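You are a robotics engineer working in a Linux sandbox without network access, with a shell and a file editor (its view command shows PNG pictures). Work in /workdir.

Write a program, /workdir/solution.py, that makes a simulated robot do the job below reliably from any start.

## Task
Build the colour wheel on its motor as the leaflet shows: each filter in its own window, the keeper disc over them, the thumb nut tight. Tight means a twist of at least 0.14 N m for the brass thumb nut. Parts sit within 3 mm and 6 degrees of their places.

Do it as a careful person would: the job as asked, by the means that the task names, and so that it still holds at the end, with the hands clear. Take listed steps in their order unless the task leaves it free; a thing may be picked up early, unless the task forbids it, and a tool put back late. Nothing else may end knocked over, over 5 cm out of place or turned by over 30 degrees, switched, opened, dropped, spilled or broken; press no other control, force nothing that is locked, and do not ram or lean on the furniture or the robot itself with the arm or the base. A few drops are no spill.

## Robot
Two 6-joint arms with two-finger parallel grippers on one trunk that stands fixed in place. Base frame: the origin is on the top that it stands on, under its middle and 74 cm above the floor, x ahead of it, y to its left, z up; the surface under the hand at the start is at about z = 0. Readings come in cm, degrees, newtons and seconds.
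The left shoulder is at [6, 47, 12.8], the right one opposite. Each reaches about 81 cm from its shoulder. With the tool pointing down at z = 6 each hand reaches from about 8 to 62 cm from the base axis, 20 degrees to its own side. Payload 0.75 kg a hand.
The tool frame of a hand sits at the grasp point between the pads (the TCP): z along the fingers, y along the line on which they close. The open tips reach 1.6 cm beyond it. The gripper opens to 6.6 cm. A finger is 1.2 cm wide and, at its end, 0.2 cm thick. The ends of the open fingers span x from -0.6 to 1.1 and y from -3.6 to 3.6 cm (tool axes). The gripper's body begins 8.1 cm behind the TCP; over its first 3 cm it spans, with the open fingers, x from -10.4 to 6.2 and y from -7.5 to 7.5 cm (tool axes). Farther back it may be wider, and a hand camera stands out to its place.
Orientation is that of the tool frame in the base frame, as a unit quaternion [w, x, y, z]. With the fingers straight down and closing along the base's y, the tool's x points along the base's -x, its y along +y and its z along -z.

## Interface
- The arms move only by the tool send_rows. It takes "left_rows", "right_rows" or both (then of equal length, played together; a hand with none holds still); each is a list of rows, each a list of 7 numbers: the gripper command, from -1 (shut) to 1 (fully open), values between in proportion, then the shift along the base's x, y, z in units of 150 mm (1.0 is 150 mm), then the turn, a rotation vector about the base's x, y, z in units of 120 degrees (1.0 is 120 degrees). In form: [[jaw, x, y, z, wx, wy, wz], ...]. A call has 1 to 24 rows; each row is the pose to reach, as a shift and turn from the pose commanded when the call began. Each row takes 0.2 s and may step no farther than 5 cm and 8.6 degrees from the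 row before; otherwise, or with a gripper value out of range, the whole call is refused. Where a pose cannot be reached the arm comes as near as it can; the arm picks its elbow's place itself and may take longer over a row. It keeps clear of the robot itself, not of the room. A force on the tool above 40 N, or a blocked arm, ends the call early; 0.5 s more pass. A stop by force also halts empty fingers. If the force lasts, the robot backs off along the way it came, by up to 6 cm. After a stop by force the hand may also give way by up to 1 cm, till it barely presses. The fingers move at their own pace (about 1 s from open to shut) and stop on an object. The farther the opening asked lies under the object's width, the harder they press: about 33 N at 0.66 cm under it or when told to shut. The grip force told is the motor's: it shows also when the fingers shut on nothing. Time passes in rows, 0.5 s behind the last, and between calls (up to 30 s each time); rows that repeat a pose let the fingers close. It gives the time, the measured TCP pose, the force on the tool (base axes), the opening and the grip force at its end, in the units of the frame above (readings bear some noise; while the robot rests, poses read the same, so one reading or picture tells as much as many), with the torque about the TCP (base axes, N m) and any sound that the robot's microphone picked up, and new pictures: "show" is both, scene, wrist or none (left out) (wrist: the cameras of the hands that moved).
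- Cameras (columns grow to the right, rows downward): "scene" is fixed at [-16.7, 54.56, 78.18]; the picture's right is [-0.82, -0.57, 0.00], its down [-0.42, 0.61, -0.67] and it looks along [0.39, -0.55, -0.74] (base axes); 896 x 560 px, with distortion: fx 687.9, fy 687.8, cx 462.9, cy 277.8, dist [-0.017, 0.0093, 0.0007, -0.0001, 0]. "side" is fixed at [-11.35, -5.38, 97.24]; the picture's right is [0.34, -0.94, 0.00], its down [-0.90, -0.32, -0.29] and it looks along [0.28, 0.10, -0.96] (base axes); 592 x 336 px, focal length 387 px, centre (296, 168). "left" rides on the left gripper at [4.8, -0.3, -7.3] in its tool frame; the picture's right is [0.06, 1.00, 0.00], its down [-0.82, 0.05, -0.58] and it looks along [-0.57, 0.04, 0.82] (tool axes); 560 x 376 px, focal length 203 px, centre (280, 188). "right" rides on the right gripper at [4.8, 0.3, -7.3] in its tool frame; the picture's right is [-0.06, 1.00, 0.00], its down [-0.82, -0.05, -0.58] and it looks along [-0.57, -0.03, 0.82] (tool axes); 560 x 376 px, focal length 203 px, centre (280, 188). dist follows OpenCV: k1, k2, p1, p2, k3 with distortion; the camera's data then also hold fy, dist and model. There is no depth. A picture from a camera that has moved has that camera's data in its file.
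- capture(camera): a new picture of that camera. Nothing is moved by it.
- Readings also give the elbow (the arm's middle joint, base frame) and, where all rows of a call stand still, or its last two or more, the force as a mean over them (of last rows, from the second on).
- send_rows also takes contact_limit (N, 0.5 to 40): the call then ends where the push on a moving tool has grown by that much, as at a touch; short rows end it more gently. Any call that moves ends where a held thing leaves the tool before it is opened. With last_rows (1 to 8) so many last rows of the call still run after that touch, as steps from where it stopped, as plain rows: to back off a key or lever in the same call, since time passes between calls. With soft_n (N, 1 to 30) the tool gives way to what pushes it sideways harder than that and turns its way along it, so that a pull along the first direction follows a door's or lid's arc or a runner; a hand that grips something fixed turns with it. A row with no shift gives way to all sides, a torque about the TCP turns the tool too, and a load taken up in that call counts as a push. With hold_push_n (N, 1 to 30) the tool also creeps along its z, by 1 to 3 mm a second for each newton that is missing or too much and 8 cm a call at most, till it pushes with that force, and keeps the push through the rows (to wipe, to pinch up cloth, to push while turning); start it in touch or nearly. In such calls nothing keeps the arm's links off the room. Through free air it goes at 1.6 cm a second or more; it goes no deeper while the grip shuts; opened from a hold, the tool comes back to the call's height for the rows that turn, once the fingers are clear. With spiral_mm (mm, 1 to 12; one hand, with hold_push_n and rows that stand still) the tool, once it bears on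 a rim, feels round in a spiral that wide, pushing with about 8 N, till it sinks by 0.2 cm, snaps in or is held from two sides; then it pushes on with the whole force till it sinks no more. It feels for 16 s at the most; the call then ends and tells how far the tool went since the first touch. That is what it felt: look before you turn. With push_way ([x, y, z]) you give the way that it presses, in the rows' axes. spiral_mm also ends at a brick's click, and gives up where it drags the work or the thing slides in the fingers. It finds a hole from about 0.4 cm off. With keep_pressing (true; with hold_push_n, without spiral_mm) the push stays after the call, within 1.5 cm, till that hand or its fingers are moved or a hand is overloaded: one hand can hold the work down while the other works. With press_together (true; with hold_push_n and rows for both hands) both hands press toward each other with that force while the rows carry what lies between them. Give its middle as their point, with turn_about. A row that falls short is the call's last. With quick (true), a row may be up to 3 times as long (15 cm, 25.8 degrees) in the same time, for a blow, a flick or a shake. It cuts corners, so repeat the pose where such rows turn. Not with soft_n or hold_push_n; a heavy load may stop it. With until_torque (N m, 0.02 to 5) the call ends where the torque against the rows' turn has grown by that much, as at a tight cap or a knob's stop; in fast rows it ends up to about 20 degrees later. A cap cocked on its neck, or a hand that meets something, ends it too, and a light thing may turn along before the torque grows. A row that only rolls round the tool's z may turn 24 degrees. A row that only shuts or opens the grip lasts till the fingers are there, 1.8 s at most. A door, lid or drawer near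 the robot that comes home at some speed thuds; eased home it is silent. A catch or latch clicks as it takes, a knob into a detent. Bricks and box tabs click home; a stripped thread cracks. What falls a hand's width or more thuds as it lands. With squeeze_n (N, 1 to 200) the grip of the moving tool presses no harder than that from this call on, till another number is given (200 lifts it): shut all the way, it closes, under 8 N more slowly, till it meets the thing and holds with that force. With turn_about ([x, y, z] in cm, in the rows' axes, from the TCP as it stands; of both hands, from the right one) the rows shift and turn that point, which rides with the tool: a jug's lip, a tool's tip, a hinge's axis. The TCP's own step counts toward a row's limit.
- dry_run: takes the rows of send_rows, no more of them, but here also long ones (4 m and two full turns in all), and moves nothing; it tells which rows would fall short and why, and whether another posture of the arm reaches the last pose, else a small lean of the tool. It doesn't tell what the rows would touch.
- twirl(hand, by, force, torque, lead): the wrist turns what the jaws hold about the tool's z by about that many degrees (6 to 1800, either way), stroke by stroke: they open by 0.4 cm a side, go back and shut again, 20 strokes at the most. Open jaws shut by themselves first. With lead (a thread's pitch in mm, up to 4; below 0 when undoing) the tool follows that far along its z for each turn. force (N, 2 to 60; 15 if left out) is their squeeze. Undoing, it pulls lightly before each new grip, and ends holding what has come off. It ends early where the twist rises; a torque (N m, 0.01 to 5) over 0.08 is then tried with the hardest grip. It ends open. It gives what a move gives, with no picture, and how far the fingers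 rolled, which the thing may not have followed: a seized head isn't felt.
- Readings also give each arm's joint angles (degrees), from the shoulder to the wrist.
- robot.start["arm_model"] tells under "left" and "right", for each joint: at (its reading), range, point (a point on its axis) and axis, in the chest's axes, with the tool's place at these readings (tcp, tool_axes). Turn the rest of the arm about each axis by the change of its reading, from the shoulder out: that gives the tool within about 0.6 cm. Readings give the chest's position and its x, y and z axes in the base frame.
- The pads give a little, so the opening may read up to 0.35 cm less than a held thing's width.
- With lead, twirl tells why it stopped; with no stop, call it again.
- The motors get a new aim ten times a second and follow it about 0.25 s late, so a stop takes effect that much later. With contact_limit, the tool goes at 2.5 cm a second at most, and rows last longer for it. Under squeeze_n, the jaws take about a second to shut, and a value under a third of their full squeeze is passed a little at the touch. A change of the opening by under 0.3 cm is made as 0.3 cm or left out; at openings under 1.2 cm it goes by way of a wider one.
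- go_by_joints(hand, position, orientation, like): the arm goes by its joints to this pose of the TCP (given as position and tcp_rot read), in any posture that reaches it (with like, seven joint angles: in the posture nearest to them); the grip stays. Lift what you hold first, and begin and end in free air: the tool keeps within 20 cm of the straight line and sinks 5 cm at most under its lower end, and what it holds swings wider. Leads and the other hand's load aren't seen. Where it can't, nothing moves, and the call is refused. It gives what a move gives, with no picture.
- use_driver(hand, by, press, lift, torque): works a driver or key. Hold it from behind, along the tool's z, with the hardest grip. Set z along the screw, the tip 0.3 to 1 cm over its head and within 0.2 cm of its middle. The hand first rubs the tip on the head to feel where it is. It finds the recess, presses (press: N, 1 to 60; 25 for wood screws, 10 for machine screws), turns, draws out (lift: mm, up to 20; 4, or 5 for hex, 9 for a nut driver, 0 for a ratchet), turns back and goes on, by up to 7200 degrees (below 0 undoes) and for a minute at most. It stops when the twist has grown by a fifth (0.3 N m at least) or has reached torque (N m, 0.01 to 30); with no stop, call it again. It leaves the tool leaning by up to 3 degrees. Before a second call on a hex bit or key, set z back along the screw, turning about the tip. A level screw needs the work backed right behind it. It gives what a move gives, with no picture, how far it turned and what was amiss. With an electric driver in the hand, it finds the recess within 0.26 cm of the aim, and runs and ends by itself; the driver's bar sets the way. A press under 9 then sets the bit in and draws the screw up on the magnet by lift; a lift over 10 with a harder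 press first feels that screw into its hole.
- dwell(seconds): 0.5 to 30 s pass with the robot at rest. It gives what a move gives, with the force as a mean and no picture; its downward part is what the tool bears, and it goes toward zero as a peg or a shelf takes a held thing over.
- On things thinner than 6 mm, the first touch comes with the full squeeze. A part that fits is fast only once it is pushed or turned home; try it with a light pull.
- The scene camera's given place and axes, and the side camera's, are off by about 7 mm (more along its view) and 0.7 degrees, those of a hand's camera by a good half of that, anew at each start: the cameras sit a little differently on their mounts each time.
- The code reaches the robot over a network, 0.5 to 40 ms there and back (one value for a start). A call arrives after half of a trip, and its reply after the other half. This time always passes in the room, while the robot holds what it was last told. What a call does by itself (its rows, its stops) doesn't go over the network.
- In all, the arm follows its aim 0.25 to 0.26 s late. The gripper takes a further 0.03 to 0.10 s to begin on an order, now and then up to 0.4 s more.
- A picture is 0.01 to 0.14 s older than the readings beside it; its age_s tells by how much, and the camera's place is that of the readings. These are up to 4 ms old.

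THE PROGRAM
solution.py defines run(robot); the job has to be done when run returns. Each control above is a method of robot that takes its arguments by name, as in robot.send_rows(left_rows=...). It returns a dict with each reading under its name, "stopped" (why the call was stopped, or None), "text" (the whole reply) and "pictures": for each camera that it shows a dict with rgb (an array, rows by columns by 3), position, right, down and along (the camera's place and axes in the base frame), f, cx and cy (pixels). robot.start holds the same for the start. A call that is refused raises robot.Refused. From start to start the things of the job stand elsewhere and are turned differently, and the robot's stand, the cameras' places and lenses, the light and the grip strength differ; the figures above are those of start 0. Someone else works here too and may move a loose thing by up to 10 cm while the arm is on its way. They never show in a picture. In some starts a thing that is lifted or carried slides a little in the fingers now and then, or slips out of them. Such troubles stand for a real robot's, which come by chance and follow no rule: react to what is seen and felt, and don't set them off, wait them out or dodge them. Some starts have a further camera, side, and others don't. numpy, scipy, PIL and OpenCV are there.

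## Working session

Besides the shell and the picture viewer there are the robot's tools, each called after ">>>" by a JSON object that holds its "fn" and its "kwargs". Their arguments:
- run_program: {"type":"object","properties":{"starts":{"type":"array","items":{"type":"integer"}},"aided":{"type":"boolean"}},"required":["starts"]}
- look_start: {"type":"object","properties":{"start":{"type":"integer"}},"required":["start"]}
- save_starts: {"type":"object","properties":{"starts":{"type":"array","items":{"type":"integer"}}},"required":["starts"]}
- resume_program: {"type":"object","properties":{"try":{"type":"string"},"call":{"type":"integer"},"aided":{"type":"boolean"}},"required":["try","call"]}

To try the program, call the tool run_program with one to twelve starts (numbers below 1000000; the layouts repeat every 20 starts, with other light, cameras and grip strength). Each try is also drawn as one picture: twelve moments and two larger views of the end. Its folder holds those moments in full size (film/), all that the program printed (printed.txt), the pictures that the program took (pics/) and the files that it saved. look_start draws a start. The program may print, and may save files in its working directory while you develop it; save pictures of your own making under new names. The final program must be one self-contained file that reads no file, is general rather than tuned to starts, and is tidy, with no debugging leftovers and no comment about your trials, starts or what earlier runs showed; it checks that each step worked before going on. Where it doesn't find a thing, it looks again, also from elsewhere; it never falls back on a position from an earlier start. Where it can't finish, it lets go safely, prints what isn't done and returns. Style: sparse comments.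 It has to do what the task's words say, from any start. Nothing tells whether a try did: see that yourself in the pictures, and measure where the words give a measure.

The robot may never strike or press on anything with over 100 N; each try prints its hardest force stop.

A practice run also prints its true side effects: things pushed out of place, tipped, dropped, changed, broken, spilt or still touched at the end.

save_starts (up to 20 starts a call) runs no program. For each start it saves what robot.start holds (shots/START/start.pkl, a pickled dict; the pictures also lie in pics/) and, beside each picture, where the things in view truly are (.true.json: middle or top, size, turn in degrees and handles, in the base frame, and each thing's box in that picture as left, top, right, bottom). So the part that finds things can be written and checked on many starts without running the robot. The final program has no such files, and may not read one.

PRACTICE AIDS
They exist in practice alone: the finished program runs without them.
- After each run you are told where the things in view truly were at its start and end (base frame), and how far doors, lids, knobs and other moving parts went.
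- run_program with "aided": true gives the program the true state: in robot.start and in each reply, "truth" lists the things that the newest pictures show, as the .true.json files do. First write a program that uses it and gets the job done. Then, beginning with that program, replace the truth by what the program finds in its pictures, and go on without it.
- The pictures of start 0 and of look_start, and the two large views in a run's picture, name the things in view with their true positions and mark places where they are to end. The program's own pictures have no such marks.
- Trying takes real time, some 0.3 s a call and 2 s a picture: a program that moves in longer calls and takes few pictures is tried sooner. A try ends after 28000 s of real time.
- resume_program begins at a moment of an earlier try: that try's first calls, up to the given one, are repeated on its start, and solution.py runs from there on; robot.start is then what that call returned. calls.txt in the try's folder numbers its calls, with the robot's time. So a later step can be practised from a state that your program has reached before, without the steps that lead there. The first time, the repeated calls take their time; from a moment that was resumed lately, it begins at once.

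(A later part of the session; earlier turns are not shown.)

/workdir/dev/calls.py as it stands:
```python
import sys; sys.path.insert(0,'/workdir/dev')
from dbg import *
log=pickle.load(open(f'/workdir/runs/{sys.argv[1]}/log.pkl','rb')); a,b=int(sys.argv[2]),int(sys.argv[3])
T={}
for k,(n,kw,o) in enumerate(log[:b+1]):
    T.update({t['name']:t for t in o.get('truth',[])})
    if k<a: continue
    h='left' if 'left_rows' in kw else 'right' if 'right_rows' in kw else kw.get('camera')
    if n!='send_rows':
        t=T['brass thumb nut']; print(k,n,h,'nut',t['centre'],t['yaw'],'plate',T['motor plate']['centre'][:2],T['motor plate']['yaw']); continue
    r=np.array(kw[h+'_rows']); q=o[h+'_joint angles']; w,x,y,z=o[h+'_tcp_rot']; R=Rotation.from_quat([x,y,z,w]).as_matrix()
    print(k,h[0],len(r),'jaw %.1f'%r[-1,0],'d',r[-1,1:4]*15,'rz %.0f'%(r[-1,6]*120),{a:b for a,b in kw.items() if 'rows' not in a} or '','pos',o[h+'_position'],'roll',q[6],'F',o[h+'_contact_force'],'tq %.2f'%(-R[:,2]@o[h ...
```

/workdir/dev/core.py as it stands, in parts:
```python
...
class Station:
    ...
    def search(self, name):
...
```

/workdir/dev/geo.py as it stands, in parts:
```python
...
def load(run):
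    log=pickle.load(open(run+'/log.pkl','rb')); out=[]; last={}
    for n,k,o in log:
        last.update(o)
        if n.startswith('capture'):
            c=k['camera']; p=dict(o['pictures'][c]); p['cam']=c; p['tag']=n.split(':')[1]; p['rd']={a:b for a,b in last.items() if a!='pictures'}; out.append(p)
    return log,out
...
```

```bash
cd /workdir; python dev/calls.py 023_start49 495 570 | cut -c1-200 | sed -n '1,24p;39,66p'; grep -h cinch runs/023_*/notes.txt runs/022_*/notes.txt | cut -c1-150
```

```text
495 l 8 jaw -1.0 d [-0.    0.01 -1.86] rz -0  pos [30.77, 4.99, 11.16] roll 2.0 F [-3.7, 5.1, 0.2] tq -0.01 w 2.3 32.8 
496 l 5 jaw -1.0 d [ 0.03 -0.14 -0.34] rz 0  pos [30.83, 4.96, 10.88] roll 2.0 F [-5.3, 9.6, 0.7] tq -0.02 w 2.3 32.7 
497 l 20 jaw -1.0 d [ 0.    0.01 -0.07] rz -136 {'until_torque': 0.1} pos [30.75, 5.0, 10.82] roll -133.8 F [-4.9, 6.5, 2.3] tq 0.04 w 2.3 32.8 
498 l 1 jaw -1.0 d [ 0.01 -0.04  1.  ] rz 0  pos [30.77, 5.01, 10.84] roll -134.2 F [-4.7, 7.8, -9.8] tq -0.01 w 2.3 33.5 
499 l 2 jaw 0.2 d [0. 0. 0.] rz 0  pos [30.78, 5.01, 10.9] roll -134.2 F [-3.3, 4.8, -3.7] tq 0.02 w 3.81 0.2 
500 l 20 jaw 0.2 d [-0.19  0.08  0.33] rz 94  pos [30.67, 4.95, 10.93] roll -38.9 F [6.4, -9.9, -0.3] tq -0.02 w 3.81 0.1 
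501 l 20 jaw 0.2 d [-0.01  0.1   0.02] rz 100  pos [30.6, 5.18, 11.1] roll 61.5 F [1.9, -5.0, -1.1] tq 0.02 w 3.81 0.1 
502 l 18 jaw 0.2 d [-0.06 -0.11  0.05] rz 85  pos [30.51, 4.94, 11.65] roll 146.3 F [-3.7, 5.4, -2.8] tq -0.01 w 3.81 0.2 
503 capture left nut [31.0, 5.0, 9.4] 9.0 plate [31.0, 5.0] -90.0
504 l 1 jaw 0.2 d [ 0.26  0.09 -1.7 ] rz 0  pos [30.84, 4.95, 10.84] roll 146.3 F [0.7, -1.1, 3.9] tq -0.04 w 3.81 0.1 
505 l 1 jaw 0.2 d [-0.08  0.01  0.56] rz -0  pos [30.8, 5.0, 10.78] roll 146.2 F [-2.4, 3.4, -0.4] tq -0.00 w 3.81 0.0 
506 l 2 jaw -1.0 d [0. 0. 0.] rz 0 {'squeeze_n': 15} pos [30.8, 5.08, 10.77] roll 146.2 F [0.7, -0.7, 3.6] tq -0.02 w 2.46 12.7 
507 l 1 jaw -1.0 d [ 0.03  0.01 -0.07] rz -0  pos [30.79, 5.08, 10.77] roll 146.2 F [-4.8, 7.0, 0.3] tq -0.02 w 2.46 12.1 
508 l 5 jaw -1.0 d [-0.03  0.04 -1.28] rz -0  pos [30.79, 5.02, 10.33] roll 146.2 F [-3.4, 6.5, 8.5] tq 0.04 w 2.34 14.9 
509 l 20 jaw -1.0 d [-0.   -0.01 -0.03] rz -136 {'until_torque': 0.1} pos [30.83, 4.99, 9.87] roll 10.2 F [1.9, -3.3, 7.2] tq 0.05 w 2.18 15.4 
510 l 20 jaw -1.0 d [ 0.    0.01 -0.07] rz -136 {'until_torque': 0.1} pos [30.81, 5.01, 9.89] roll -126.7 F [-4.2, 7.4, 2.6] tq 0.10 w 2.18 16.7 
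511 l 1 jaw -1.0 d [ 0.  0. -0.] rz -7 {'until_torque': 0.1} pos [30.82, 5.01, 9.9] roll -133.2 F [-5.7, 9.4, 2.6] tq 0.10 w 2.18 15.9 
512 l 1 jaw -1.0 d [ 0.07 -0.12  0.51] rz 1  pos [30.83, 5.01, 9.91] roll -133.5 F [-1.5, 3.1, 1.9] tq 0.02 w 2.18 16.4 
513 l 2 jaw 0.2 d [0. 0. 0.] rz 0  pos [30.84, 5.0, 9.92] roll -133.5 F [-2.1, 5.0, -0.4] tq 0.01 w 3.9 0.0 
514 l 20 jaw 0.2 d [-0.04  0.03  0.38] rz 94  pos [30.82, 5.0, 9.31] roll -39.2 F [4.9, -11.2, 0.0] tq 0.01 w 3.9 0.1 
515 l 20 jaw 0.2 d [-0.09  0.25  0.33] rz 100  pos [30.61, 5.39, 9.82] roll 61.5 F [-2.0, 3.7, -4.1] tq -0.02 w 3.9 0.0 
516 l 18 jaw 0.2 d [-0.   -0.18  0.05] rz 85  pos [30.58, 5.12, 10.16] roll 146.2 F [0.6, 0.9, -1.1] tq -0.02 w 3.9 0.1 
517 capture left nut [31.0, 5.0, 9.3] 100.0 plate [31.0, 5.0] -90.0
518 capture scene nut [31.0, 5.0, 9.3] 100.0 plate [31.0, 5.0] -90.0
533 l 5 jaw 0.2 d [-0.24  0.01 -1.66] rz -0  pos [30.98, 4.83, 11.13] roll -1.2 F [0.9, -0.7, 4.5] tq 0.01 w 3.87 0.0 
534 l 1 jaw 0.2 d [-0.04  0.12  1.06] rz -0  pos [30.89, 4.99, 10.79] roll -1.7 F [7.8, -12.1, 2.5] tq 0.01 w 3.87 0.1 
535 l 2 jaw -1.0 d [0. 0. 0.] rz 0 {'squeeze_n': 200} pos [30.86, 4.98, 10.79] roll -1.6 F [5.9, -9.4, 0.6] tq 0.02 w 2.3 32.9 
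536 l 5 jaw -1.0 d [ 0.11  0.01 -1.87] rz -0  pos [30.85, 4.97, 10.77] roll -1.6 F [-6.9, 11.1, 7.4] tq 0.03 w 2.3 33.4 
537 l 19 jaw -1.0 d [ 0.    0.01 -0.07] rz -132 {'until_torque': 0.1} pos [30.8, 5.0, 10.68] roll -133.8 F [-7.4, 10.0, 7.9] tq 0.03 w 2.3 32.4 
538 l 1 jaw -1.0 d [-0.04 -0.02  1.23] rz -0  pos [30.81, 5.0, 10.7] roll -134.3 F [-2.2, 4.1, -1.9] tq 0.03 w 2.3 32.8 
539 l 2 jaw 0.2 d [0. 0. 0.] rz 0  pos [30.75, 5.21, 10.8] roll -134.5 F [-7.3, 9.6, -3.0] tq -0.00 w 3.81 0.0 
540 l 20 jaw 0.2 d [-0.18  0.05  0.27] rz 94  pos [30.83, 5.19, 10.41] roll -38.9 F [6.6, -12.0, 0.7] tq 0.00 w 3.81 0.0 
541 l 20 jaw 0.2 d [-0.18 -0.07  0.02] rz 100  pos [30.54, 5.17, 10.48] roll 62.5 F [0.6, -0.3, -2.3] tq -0.02 w 3.81 0.1 
542 l 18 jaw 0.2 d [-0.03 -0.06  0.05] rz 85  pos [30.4, 5.11, 10.94] roll 147.2 F [-2.2, 3.9, -2.5] tq -0.00 w 3.81 0.0 
543 capture left nut [31.0, 5.0, 9.3] -35.0 plate [31.0, 5.0] -90.0
544 l 1 jaw 0.2 d [ 0.34 -0.12  0.05] rz 0  pos [30.81, 4.92, 10.93] roll 147.1 F [3.9, -7.1, 1.1] tq -0.00 w 3.81 0.0 
545 l 1 jaw 0.2 d [-0.12  0.   -0.55] rz -0  pos [30.81, 4.93, 10.93] roll 147.0 F [-0.9, 0.8, 0.7] tq 0.01 w 3.81 0.0 
546 l 1 jaw 0.2 d [-0.04  0.07 -0.01] rz -0  pos [30.67, 5.15, 10.84] roll 147.0 F [-4.6, 7.8, -1.2] tq -0.01 w 3.81 0.0 
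547 l 1 jaw 0.2 d [ 0.09 -0.14 -0.08] rz 0  pos [30.74, 5.15, 10.85] roll 147.1 F [-2.6, 6.0, -0.2] tq 0.02 w 3.81 0.0 
548 l 1 jaw 0.2 d [ 0.1  -0.05  0.01] rz 0  pos [30.76, 5.1, 10.8] roll 147.1 F [-5.9, 9.9, -0.8] tq 0.01 w 3.81 0.1 
549 l 1 jaw 0.2 d [ 0.05 -0.09 -0.04] rz 0  pos [30.91, 4.86, 10.75] roll 147.1 F [-1.0, 3.2, 1.8] tq 0.01 w 3.81 0.1 
550 l 1 jaw 0.2 d [-0.1   0.16 -0.06] rz -0  pos [30.91, 4.86, 10.75] roll 147.2 F [-1.7, 4.9, -0.3] tq -0.01 w 3.81 0.1 
551 l 1 jaw 0.2 d [-0.1   0.16 -0.01] rz 0  pos [30.78, 5.05, 10.72] roll 147.3 F [-1.3, 2.5, -0.2] tq -0.00 w 3.81 0.1 
552 l 2 jaw -1.0 d [0. 0. 0.] rz 0 {'squeeze_n': 15} pos [30.79, 5.05, 10.71] roll 147.2 F [-4.8, 7.7, -0.2] tq -0.01 w 2.43 13.0 
553 l 1 jaw -1.0 d [ 0.03 -0.05 -0.03] rz 0  pos [30.79, 5.05, 10.71] roll 147.2 F [-4.4, 7.5, -0.7] tq -0.03 w 2.43 12.9 
554 l 5 jaw -1.0 d [-0.02  0.03 -1.28] rz -0  pos [30.77, 5.03, 10.17] roll 147.4 F [-4.7, 7.5, 6.7] tq 0.00 w 2.34 15.3 
555 l 20 jaw -1.0 d [-0.   -0.01 -0.03] rz -137 {'until_torque': 0.1} pos [30.83, 5.03, 9.89] roll 74.5 F [2.9, -2.7, 3.4] tq -0.09 w 2.27 12.4 STOP
556 l 5 jaw -1.0 d [-0.01 -0.12 -0.11] rz -0  pos [30.83, 5.04, 9.89] roll 74.7 F [-3.6, 7.3, -2.4] tq -0.10 w 2.27 12.3 
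557 l 2 jaw -1.0 d [0. 0. 0.] rz 0 {'squeeze_n': 19} pos [30.83, 5.03, 9.89] roll 74.8 F [-5.2, 7.3, -2.3] tq -0.05 w 2.27 19.4 
558 l 1 jaw -1.0 d [-0. -0. -0.] rz -2  pos [30.83, 5.03, 9.9] roll 73.6 F [-7.4, 10.4, -3.5] tq 0.08 w 2.24 18.7 
559 l 1 jaw -1.0 d [-0. -0. -0.] rz -2  pos [30.83, 5.03, 9.9] roll 71.2 F [-0.3, 0.9, 5.1] tq 0.12 w 2.24 19.0 
560 l 1 jaw -1.0 d [-0. -0. -0.] rz -2  pos [30.84, 5.03, 9.9] roll 68.5 F [0.3, -0.3, 3.5] tq 0.10 w 2.24 18.8 
[489] cinch: torques=[0.01 0.06 0.08 0.06 0.11 0.09 0.07 0.1  0.07] friction=0.03 squeeze=19.0
[515] cinch: torques=[0.06 0.09 0.08 0.08 0.06 0.09 0.09 0.1  0.06] friction=0.03 squeeze=23.0
[557] cinch: torques=[0.13 0.19 0.23 0.27] friction=0.05 squeeze=19.0
[559] cinch: torques=[0.09 0.15 0.12 0.17 0.2  0.2  0.27 0.2  0.19] friction=0.06 squeeze=19.0
[566] cinch: torques=[0.05 0.09 0.07 0.1  0.05 0.08 0.07 0.08 0.05] friction=0.03 squeeze=19.0
[446] cinch: torques=[0.15 0.13 0.16 0.19 0.2  0.23 0.22 0.24] friction=0.05 squeeze=19.0
[522] cinch: torques=[0.12 0.16 0.16 0.22 0.19 0.22] friction=0.06 squeeze=19.0
[492] cinch: torques=[0.15 0.16 0.18 0.17 0.23 0.26] friction=0.03 squeeze=19.0
[561] cinch: torques=[0.15 0.15 0.18 0.22 0.24 0.19 0.26] friction=0.05 squeeze=19.0
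[544] cinch: torques=[0.18 0.19 0.2  0.17 0.19 0.24 0.29] friction=0.03 squeeze=19.0
[519] cinch: torques=[0.15 0.19 0.18 0.21 0.2  0.26 0.27] friction=0.04 squeeze=19.0
```

```bash
cd /workdir; for s in 46 48 50 51; do k=$(grep cinch runs/023_start$s/notes.txt | head -1 | sed 's/^\[\([0-9]*\)\].*/\1/'); echo == $s; python dev/calls.py 023_start$s $((k-24)) $((k+2)) | grep -E "jaw -1|capture" | sed -E 's/d \[[^]]*\] //; s/\{[^}]*\}//' | cut -c1-150; done
```

```text
== 46
533 l 20 jaw -1.0 rz -137  pos [31.36, 4.93, 10.3] roll -126.9 F [3.4, -3.8, 13.3] tq 0.02 w 2.34 14.6 
534 l 1 jaw -1.0 rz -7  pos [31.35, 4.91, 10.3] roll -133.4 F [2.0, -1.7, 10.5] tq 0.04 w 2.34 14.8 
535 l 1 jaw -1.0 rz 1  pos [31.36, 4.92, 10.3] roll -133.4 F [-2.7, 4.6, -0.3] tq -0.02 w 2.34 15.5 
540 capture left nut [31.0, 5.1, 8.8] 56.0 plate [31.0, 5.1] -90.0
547 l 2 jaw -1.0 rz 0  pos [31.2, 5.16, 10.5] roll 146.4 F [3.4, -4.0, 0.6] tq 0.02 w 2.44 12.4 
548 l 1 jaw -1.0 rz 0  pos [31.2, 5.16, 10.5] roll 146.3 F [7.2, -9.3, 0.4] tq -0.02 w 2.44 13.1 
549 l 5 jaw -1.0 rz -0  pos [31.2, 5.15, 10.5] roll 146.3 F [-4.4, 5.7, 5.4] tq -0.01 w 2.44 11.9 
550 l 20 jaw -1.0 rz -137  pos [31.29, 4.84, 10.33] roll 9.9 F [-1.9, 3.2, 2.7] tq 0.01 w 2.34 14.0 
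551 l 20 jaw -1.0 rz -137  pos [31.21, 4.82, 10.31] roll -22.3 F [3.6, -6.0, 3.8] tq -0.20 w 2.35 14.1 STOP
552 l 5 jaw -1.0 rz 0  pos [31.22, 4.81, 10.32] roll -22.0 F [-1.1, 1.9, 2.5] tq -0.15 w 2.34 13.7 
553 l 2 jaw -1.0 rz 0  pos [31.22, 4.81, 10.32] roll -22.0 F [-1.3, 2.9, 2.7] tq -0.18 w 2.32 19.7 
554 l 1 jaw -1.0 rz -2  pos [31.22, 4.81, 10.31] roll -22.4 F [-0.1, -1.2, 4.0] tq 0.18 w 2.32 19.5 
555 l 1 jaw -1.0 rz -2  pos [31.21, 4.79, 10.31] roll -24.4 F [-6.3, 10.2, 0.2] tq 0.24 w 2.32 19.4 
556 l 1 jaw -1.0 rz -2  pos [31.2, 4.79, 10.31] roll -26.7 F [-6.2, 10.3, -0.5] tq 0.28 w 2.32 19.3 
557 l 1 jaw -1.0 rz -2  pos [31.2, 4.79, 10.31] roll -28.8 F [-2.1, 2.9, 1.6] tq 0.32 w 2.32 18.9 
558 l 1 jaw -1.0 rz 4  pos [31.2, 4.8, 10.31] roll -28.8 F [3.0, -6.7, -6.0] tq -0.15 w 2.32 19.5 
== 48
535 l 5 jaw -1.0 rz -0  pos [26.76, 4.96, 10.05] roll 147.0 F [-0.8, 3.4, 6.7] tq -0.02 w 2.41 14.8 
536 l 20 jaw -1.0 rz -136  pos [26.78, 5.02, 9.9] roll 10.8 F [-2.1, 5.8, 6.5] tq 0.03 w 2.34 15.3 
537 l 20 jaw -1.0 rz -136  pos [26.83, 4.96, 9.85] roll -126.2 F [-2.2, 4.4, 5.3] tq 0.04 w 2.34 15.3 
538 l 1 jaw -1.0 rz -7  pos [26.82, 4.95, 9.85] roll -133.0 F [-2.3, 5.2, 4.2] tq 0.03 w 2.34 15.9 
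539 l 1 jaw -1.0 rz 0  pos [26.82, 4.94, 9.84] roll -133.0 F [-1.3, 1.6, -1.2] tq -0.01 w 2.34 15.3 
544 capture left nut [26.0, 5.1, 8.8] 48.0 plate [26.0, 5.1] -90.0
545 l 2 jaw -1.0 rz 0  pos [26.79, 5.01, 9.99] roll 146.7 F [0.7, -2.0, -0.1] tq -0.01 w 2.46 15.3 
546 l 1 jaw -1.0 rz -0  pos [26.79, 5.02, 9.99] roll 146.7 F [2.0, -4.3, 0.1] tq -0.06 w 2.46 14.7 
547 l 5 jaw -1.0 rz -0  pos [26.76, 4.96, 9.91] roll 146.6 F [-4.1, 9.1, 5.0] tq -0.00 w 2.39 13.7 
548 l 20 jaw -1.0 rz -136  pos [26.79, 4.98, 9.81] roll 16.1 F [-1.6, 1.7, -0.4] tq -0.18 w 2.34 14.9 STOP
549 l 5 jaw -1.0 rz 0  pos [26.79, 4.97, 9.82] roll 16.3 F [-5.0, 12.3, 0.1] tq -0.13 w 2.34 14.4 
550 l 2 jaw -1.0 rz 0  pos [26.79, 4.97, 9.82] roll 16.3 F [-6.1, 12.0, -0.8] tq -0.16 w 2.34 14.1 
551 l 1 jaw -1.0 rz -2  pos [26.8, 4.97, 9.82] roll 15.9 F [-2.6, 5.0, 0.0] tq 0.14 w 2.34 14.6 
552 l 1 jaw -1.0 rz -2  pos [26.8, 4.95, 9.82] roll 13.8 F [-2.0, 4.7, 1.0] tq 0.20 w 2.34 14.6 
553 l 1 jaw -1.0 rz -2  pos [26.81, 4.94, 9.81] roll 11.4 F [-2.2, 3.6, 0.8] tq 0.18 w 2.34 15.0 
554 l 1 jaw -1.0 rz -2  pos [26.81, 4.94, 9.81] roll 8.7 F [-2.9, 7.9, 0.2] tq 0.22 w 2.35 14.8 
555 l 1 jaw -1.0 rz -2  pos [26.81, 4.93, 9.8] roll 6.3 F [-1.3, 2.4, 2.6] tq 0.26 w 2.35 14.7 
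556 l 1 jaw -1.0 rz -2  pos [26.81, 4.93, 9.77] roll 3.8 F [-3.7, 6.9, 0.6] tq 0.26 w 2.35 15.1 
557 l 1 jaw -1.0 rz -2  pos [26.81, 4.93, 9.77] roll 1.5 F [-3.6, 4.6, 2.9] tq 0.33 w 2.35 15.0 
558 l 1 jaw -1.0 rz -2  pos [26.81, 4.92, 9.77] roll -0.9 F [-3.0, 5.1, 2.2] tq 0.26 w 2.35 15.5 
559 l 1 jaw -1.0 rz -2  pos [26.81, 4.93, 9.76] roll -3.8 F [-3.8, 7.3, 0.2] tq 0.25 w 2.36 15.3 
560 l 1 jaw -1.0 rz 3  pos [26.81, 4.92, 9.75] roll -3.0 F [-1.0, 1.1, -10.4] tq -0.02 w 2.36 15.2 
== 50
422 l 5 jaw -1.0 rz -0  pos [25.62, -0.4, 9.99] roll 147.5 F [-5.4, 12.0, 5.8] tq -0.04 w 2.36 12.6 
423 l 20 jaw -1.0 rz -137  pos [25.6, -0.27, 9.87] roll 11.0 F [-4.6, 11.7, 6.7] tq 0.06 w 2.36 13.4 
424 l 20 jaw -1.0 rz -137  pos [25.74, -0.35, 9.81] roll -125.7 F [-0.7, 3.0, 7.7] tq 0.05 w 2.36 12.6 
425 l 1 jaw -1.0 rz -7  pos [25.73, -0.36, 9.81] roll -132.2 F [1.2, -1.8, 10.4] tq 0.07 w 2.36 13.1 
426 l 1 jaw -1.0 rz 1  pos [25.73, -0.36, 9.82] roll -132.3 F [-5.1, 10.7, 0.0] tq 0.00 w 2.36 12.6 
431 capture left nut [26.0, 0.0, 8.8] 91.0 plate [26.0, 0.0] -90.0
433 l 2 jaw -1.0 rz 0  pos [25.6, -0.31, 10.04] roll 147.5 F [-1.8, 5.2, -1.6] tq -0.02 w 2.39 15.7 
434 l 1 jaw -1.0 rz 0  pos [25.61, -0.3, 10.04] roll 147.5 F [-2.9, 6.8, 0.5] tq -0.00 w 2.39 15.2 
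435 l 5 jaw -1.0 rz 0  pos [25.62, -0.32, 10.02] roll 147.5 F [0.5, -2.0, 10.2] tq -0.00 w 2.39 15.4 
436 l 20 jaw -1.0 rz -137  pos [25.67, -0.36, 9.88] roll 15.9 F [-0.9, 3.9, 0.6] tq -0.17 w 2.36 13.7 STOP
437 l 5 jaw -1.0 rz 0  pos [25.67, -0.35, 9.89] roll 16.4 F [-5.3, 10.2, 0.4] tq -0.16 w 2.36 14.0 
438 l 2 jaw -1.0 rz 0  pos [25.67, -0.35, 9.89] roll 16.4 F [-3.9, 11.9, -1.2] tq -0.11 w 2.32 17.9 
439 l 1 jaw -1.0 rz -2  pos [25.67, -0.35, 9.88] roll 16.1 F [-5.0, 10.9, 0.8] tq 0.19 w 2.32 18.5 
440 l 1 jaw -1.0 rz -2  pos [25.67, -0.35, 9.88] roll 14.0 F [-2.3, 4.7, 0.2] tq 0.18 w 2.32 18.9 
441 l 1 jaw -1.0 rz -2  pos [25.68, -0.36, 9.89] roll 11.1 F [-0.2, -1.5, 1.6] tq 0.21 w 2.32 19.1 
442 l 1 jaw -1.0 rz -2  pos [25.68, -0.36, 9.88] roll 9.2 F [-3.7, 7.5, -0.4] tq 0.24 w 2.32 18.9 
443 l 1 jaw -1.0 rz -2  pos [25.68, -0.36, 9.88] roll 6.5 F [-4.9, 8.9, 0.6] tq 0.25 w 2.32 18.2 
444 l 1 jaw -1.0 rz -2  pos [25.68, -0.37, 9.88] roll 4.4 F [-3.1, 6.2, 0.1] tq 0.28 w 2.32 18.8 
445 l 1 jaw -1.0 rz -2  pos [25.68, -0.37, 9.88] roll 1.6 F [-2.5, 4.7, 0.8] tq 0.27 w 2.32 18.6 
446 l 1 jaw -1.0 rz -2  pos [25.68, -0.37, 9.88] roll -0.9 F [-1.4, 1.5, 1.4] tq 0.29 w 2.36 19.3 
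447 l 1 jaw -1.0 rz 4  pos [25.61, -0.3, 9.92] roll -0.3 F [-3.3, 10.2, -15.3] tq -0.13 w 2.36 18.9 
== 51
498 l 1 jaw -1.0 rz 0  pos [30.93, 4.8, 9.81] roll 140.5 F [-0.6, 0.5, 0.0] tq 0.00 w 2.45 14.2 
499 l 5 jaw -1.0 rz 0  pos [30.94, 4.8, 9.8] roll 140.4 F [-5.9, 9.8, 7.1] tq -0.04 w 2.45 14.1 
500 l 20 jaw -1.0 rz -137  pos [30.96, 4.71, 9.6] roll 4.3 F [-5.7, 8.5, 4.3] tq -0.04 w 2.34 13.2 
501 l 20 jaw -1.0 rz -137  pos [30.91, 4.74, 9.55] roll -132.7 F [-5.2, 8.6, 5.2] tq 0.04 w 2.34 13.7 
502 l 1 jaw -1.0 rz -7  pos [30.9, 4.72, 9.55] roll -139.0 F [-4.3, 7.4, 6.4] tq 0.06 w 2.34 13.8 
503 l 1 jaw -1.0 rz 1  pos [30.9, 4.71, 9.56] roll -139.0 F [-3.2, 5.8, -0.5] tq -0.06 w 2.34 14.0 
508 capture left nut [31.0, 5.0, 8.8] 143.0 plate [31.0, 5.0] -90.0
511 l 2 jaw -1.0 rz 0  pos [30.94, 4.85, 9.85] roll 140.4 F [-3.3, 6.9, 0.6] tq 0.00 w 2.45 14.7 
512 l 1 jaw -1.0 rz 0  pos [30.94, 4.85, 9.85] roll 140.4 F [0.3, -0.3, 0.1] tq 0.05 w 2.45 14.6 
513 l 5 jaw -1.0 rz -0  pos [30.95, 4.86, 9.85] roll 140.3 F [-3.4, 5.0, 6.8] tq 0.01 w 2.45 14.6 
514 l 20 jaw -1.0 rz -137  pos [31.0, 4.61, 9.7] roll 7.0 F [1.2, -0.8, 0.3] tq -0.19 w 2.34 14.2 STOP
515 l 5 jaw -1.0 rz -0  pos [31.01, 4.61, 9.7] roll 7.1 F [-1.5, 4.1, 0.9] tq -0.17 w 2.34 13.8 
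516 l 2 jaw -1.0 rz 0  pos [31.01, 4.61, 9.7] roll 7.1 F [-1.8, 3.6, 0.9] tq -0.16 w 2.34 14.5 
517 l 1 jaw -1.0 rz -2  pos [31.0, 4.61, 9.7] roll 6.7 F [-6.7, 10.1, 0.2] tq 0.18 w 2.34 14.0 
518 l 1 jaw -1.0 rz -2  pos [31.01, 4.59, 9.69] roll 4.5 F [-0.4, -0.4, 2.7] tq 0.22 w 2.34 13.8 
519 l 1 jaw -1.0 rz -2  pos [31.01, 4.59, 9.69] roll 2.2 F [-7.4, 10.6, -0.2] tq 0.22 w 2.34 14.4 
520 l 1 jaw -1.0 rz -2  pos [31.0, 4.59, 9.69] roll -0.4 F [-5.5, 9.2, 0.1] tq 0.28 w 2.34 13.9 
521 l 1 jaw -1.0 rz -2  pos [30.99, 4.59, 9.69] roll -2.7 F [-5.8, 9.8, -0.6] tq 0.25 w 2.34 13.7 
522 l 1 jaw -1.0 rz -2  pos [30.99, 4.58, 9.69] roll -4.9 F [-0.4, -0.7, 3.2] tq 0.28 w 2.34 14.0 
523 l 1 jaw -1.0 rz 3  pos [30.99, 4.58, 9.7] roll -4.6 F [-1.6, 3.2, -11.3] tq -0.09 w 2.34 14.2 
```

```bash
cd /workdir; python - <<'E'
import pickle,re,glob
log=pickle.load(open('runs/023_start45/log.pkl','rb'))
for k in (518,519): print(k,log[k][2]['text'][:700],'\n',log[k][2]['stopped'])
print([ (k,v) for k,v in log[518][2].items() if k not in('text','truth','pictures')][:30])
print([t for t in log[496][2]['truth'] if 'nut' in t['name']])
for r in sorted(glob.glob('runs/023_*')):
    log=pickle.load(open(r+'/log.pkl','rb'))
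    print(r,[(k,e[2]['text'].split('\n')[0][:90]) for k,e in enumerate(log) if e[0]=='send_rows' and not e[2]['stopped'] and re.search('short|reach|could not',e[2]['text'])][:6], [(k,e[2].get('sound')) for k,e in enumerate(log) if e[2].get('sound')][:12])
E
```

```text
518 time_s: 784.1
left_position: [25.74, 40.74, 20.41]
left_tcp_rot: [0.01, 0.13, 0.992, 0.001]
left_contact_force: [0.4, -0.6, 0.2]
left_ft_torque: [-0.01, 0.0, -0.01]
left_width: 3.51
left_grasp_force: 0.2
left_joint angles: [17.8, -29.6, 0.0, 122.3, -0.2, 86.2, 2.8]
left_elbow: [-3.19, 49.9, 41.81]
right_position: [20.87, 5.36, 10.67]
right_tcp_rot: [-0.003, 0.824, 0.567, 0.004]
right_contact_force: [2.6, 8.9, -1.8]
right_ft_torque: [0.09, -0.07, -0.01]
right_width: 3.83
right_grasp_force: 0.0
right_joint angles: [74.2, 41.2, 0.0, 50.3, -0.1, 87.8, -174.9]
right_elbow: [12.61, -23.72, 31.49]
right hand out of reach, approached as far as the arm can: row 9 (row 9: joint 6 at its end (1 is at t 
 None
519 time_s: 784.8
left_position: [25.74, 40.74, 20.41]
left_tcp_rot: [0.01, 0.13, 0.992, 0.001]
left_contact_force: [-0.9, 0.1, -0.7]
left_ft_torque: [0.03, -0.01, -0.04]
left_width: 3.51
left_grasp_force: 0.1
left_joint angles: [17.8, -29.6, 0.0, 122.3, -0.2, 86.2, 2.8]
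left_elbow: [-3.19, 49.9, 41.81]
right_position: [20.89, 5.38, 10.83]
right_tcp_rot: [-0.004, 0.822, 0.569, 0.006]
right_contact_force: [5.8, 19.1, 0.5]
right_ft_torque: [-0.27, 0.0, 0.02]
right_width: 3.83
right_grasp_force: 0.0
right_joint angles: [74.2, 41.0, 0.0, 50.3, -0.1, 87.8, -175.3]
right_elbow: [12.61, -23.72, 31.49]
right hand out of reach, approached as far as the arm can: row 1 (row 1: joint 6 at its end (1 is at t 
 None
[('stopped', None), ('time_s', 784.1), ('left_position', [25.74, 40.74, 20.41]), ('left_tcp_rot', [0.01, 0.13, 0.992, 0.001]), ('left_contact_force', [0.4, -0.6, 0.2]), ('left_ft_torque', [-0.01, 0.0, -0.01]), ('left_width', 3.51), ('left_grasp_force', 0.2), ('left_joint angles', [17.8, -29.6, 0.0, 122.3, -0.2, 86.2, 2.8]), ('left_elbow', [-3.19, 49.9, 41.81]), ('right_position', [20.87, 5.36, 10.67]), ('right_tcp_rot', [-0.003, 0.824, 0.567, 0.004]), ('right_contact_force', [2.6, 8.9, -1.8]), ('right_ft_torque', [0.09, -0.07, -0.01]), ('right_width', 3.83), ('right_grasp_force', 0.0), ('right_joint angles', [74.2, 41.2, 0.0, 50.3, -0.1, 87.8, -174.9]), ('right_elbow', [12.61, -23.72, 31.49]), ('right hand out of reach, approached as far as the arm can', 'row 9 (row 9: joint 6 at its end (1 is at the shoulder); short by 0.1 cm and 7.0 degrees)'), ("right joints allow a turn about the tool's z of", [350.0, 0.0]), ('chest position', [0.01, -0.01, 12.81]), ('chest axes', [[1.0, 0.0, 0.0], [0.0, 1.0, 0.0], [0.0, 0.0, 1.0]])]
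[{'name': 'brass thumb nut', 'centre': [21.0, 5.0, 8.9], 'size': [2.6, 2.6, 1.5], 'yaw': -123.0, 'tilt': 0, 'foot_top_z': [8.2, 9.7]}]
runs/023_start45 [(518, 'time_s: 784.1'), (519, 'time_s: 784.8'), (520, 'time_s: 785.5'), (521, 'time_s: 786.3'), (522, 'time_s: 787.0'), (523, 'time_s: 787.8')] []
runs/023_start46 [] []
runs/023_start48 [] []
runs/023_start49 [(569, 'time_s: 743.8'), (570, 'time_s: 744.5'), (571, 'time_s: 745.2'), (572, 'time_s: 746.0'), (573, 'time_s: 746.7'), (574, 'time_s: 747.4')] []
runs/023_start50 [] []
runs/023_start51 [] []
```

```bash
cd /workdir; awk -F'[][]' '$2>=185 && $2<=225' runs/023_start45/notes.txt | cut -c1-220; ls runs/023_start45 | grep -E "^f20[01]"
```

```text
[186] grasp: miss=[-0.08 -0.01  0.13  0.21 -0.01  0.08]
[189] held red: share 0.90 n 73 at [ 15.2  -33.     3.44] yaw -0.0 tilt 0.9 change=[-0.03  0.02  0.08 -0.37 -0.56 -0.16] width=3.02 TRUE [ 15.12 -32.88   3.4 ] yaw 45 tilt 1
[191] held red: share 0.82 n 66 at [16.48  2.12  7.41] yaw -99.7 tilt 1.6 change=[-0.04  0.02 -0.05 -0.74 -0.43 -0.34] width=3.02 TRUE [16.48  2.12  7.4 ] yaw -55 tilt 0
[191] sight wheel: share 0.86 n 127 at [20.71  5.75  5.54] yaw 0.7 tilt 0.2  TRUE [20.76  5.74  5.6 ] yaw 0 tilt 0
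[195] above: miss=[-0.02  0.03  0.28] turn=[-0.1  -0.02 -0.1 ]
[196] below: miss=[-0.04 -0.04 -0.48]
[197] held red: share 0.85 n 71 at [16.44  2.11  5.73] yaw -99.7 tilt 1.0 change=[ 0.    0.05  0.02 -0.02 -0.38  0.  ] width=3.02 TRUE [16.48  2.12  5.8 ] yaw -55 tilt 2
[197] sight wheel: share 0.92 n 131 at [20.72  5.76  5.56] yaw 0.3 tilt 0.2  TRUE [20.76  5.74  5.6 ] yaw 0 tilt 0
[197] depth: at=[-0.01 -0.03  0.09]
[201] sight wheel: share 0.87 n 134 at [20.72  5.75  5.55] yaw 0.5 tilt 0.1  TRUE [20.76  5.74  5.6 ] yaw 0 tilt 0
[201] cocked: ratio=1.2 tilt=12.46
[201] check red: share 0.89 n 83 at [16.47  1.98  5.73] yaw -0.2 tilt 12.5 off=[ 0.09 -0.32  0.14] TRUE [16.48  2.12  5.6 ] yaw -54 tilt 0
[201] trouble red:  TRUE [16.48  2.12  5.6 ] yaw -54 tilt 0
[210] sight wheel: share 0.76 n 576 at [20.73  5.71  5.53] yaw 0.1 tilt 0.2  TRUE [20.76  5.74  5.6 ] yaw 0 tilt 0
[210] rummage red: share 0.80 n 266 at [16.43  2.12  5.78] yaw 0.3 tilt 2.3  TRUE [16.48  2.12  5.6 ] yaw -54 tilt 0
[210] plan pink: cost=3.07 yaw=45.0 lean=6.0 arm=right spots=0.0
[213] locate pink: share 0.89 n 97 at [ 28.67 -24.54   1.04] yaw -0.0 tilt 0.2  TRUE [ 28.48 -24.43   0.9 ] yaw -83 tilt 0
[215] locate pink: share 0.91 n 99 at [ 28.62 -24.55   0.98] yaw -0.0 tilt 0.2  TRUE [ 28.48 -24.43   0.9 ] yaw -83 tilt 0
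[216] grasp: miss=[-0.05 -0.11 -0.05 -0.09 -0.24  0.15]
[219] held pink: share 0.78 n 82 at [ 28.65 -24.58   3.38] yaw -0.0 tilt 0.8 change=[-0.04  0.    0.05  0.47 -0.42 -0.05] width=3.02 TRUE [ 28.48 -24.53   3.3 ] yaw -83 tilt 0
[221] held pink: share 0.67 n 72 at [16.32  9.47  8.81] yaw 55.0 tilt 1.5 change=[ 0.02  0.03  0.12  0.16 -0.07 -0.02] width=3.02 TRUE [16.45  9.52  8.8 ] yaw -28 tilt 0
[221] sight wheel: share 0.71 n 102 at [20.63  5.62  5.62] yaw 0.2 tilt 0.4  TRUE [20.76  5.74  5.6 ] yaw 0 tilt 0
f201_66_sight_wheel.jpg
f201_67_check_red.jpg
```

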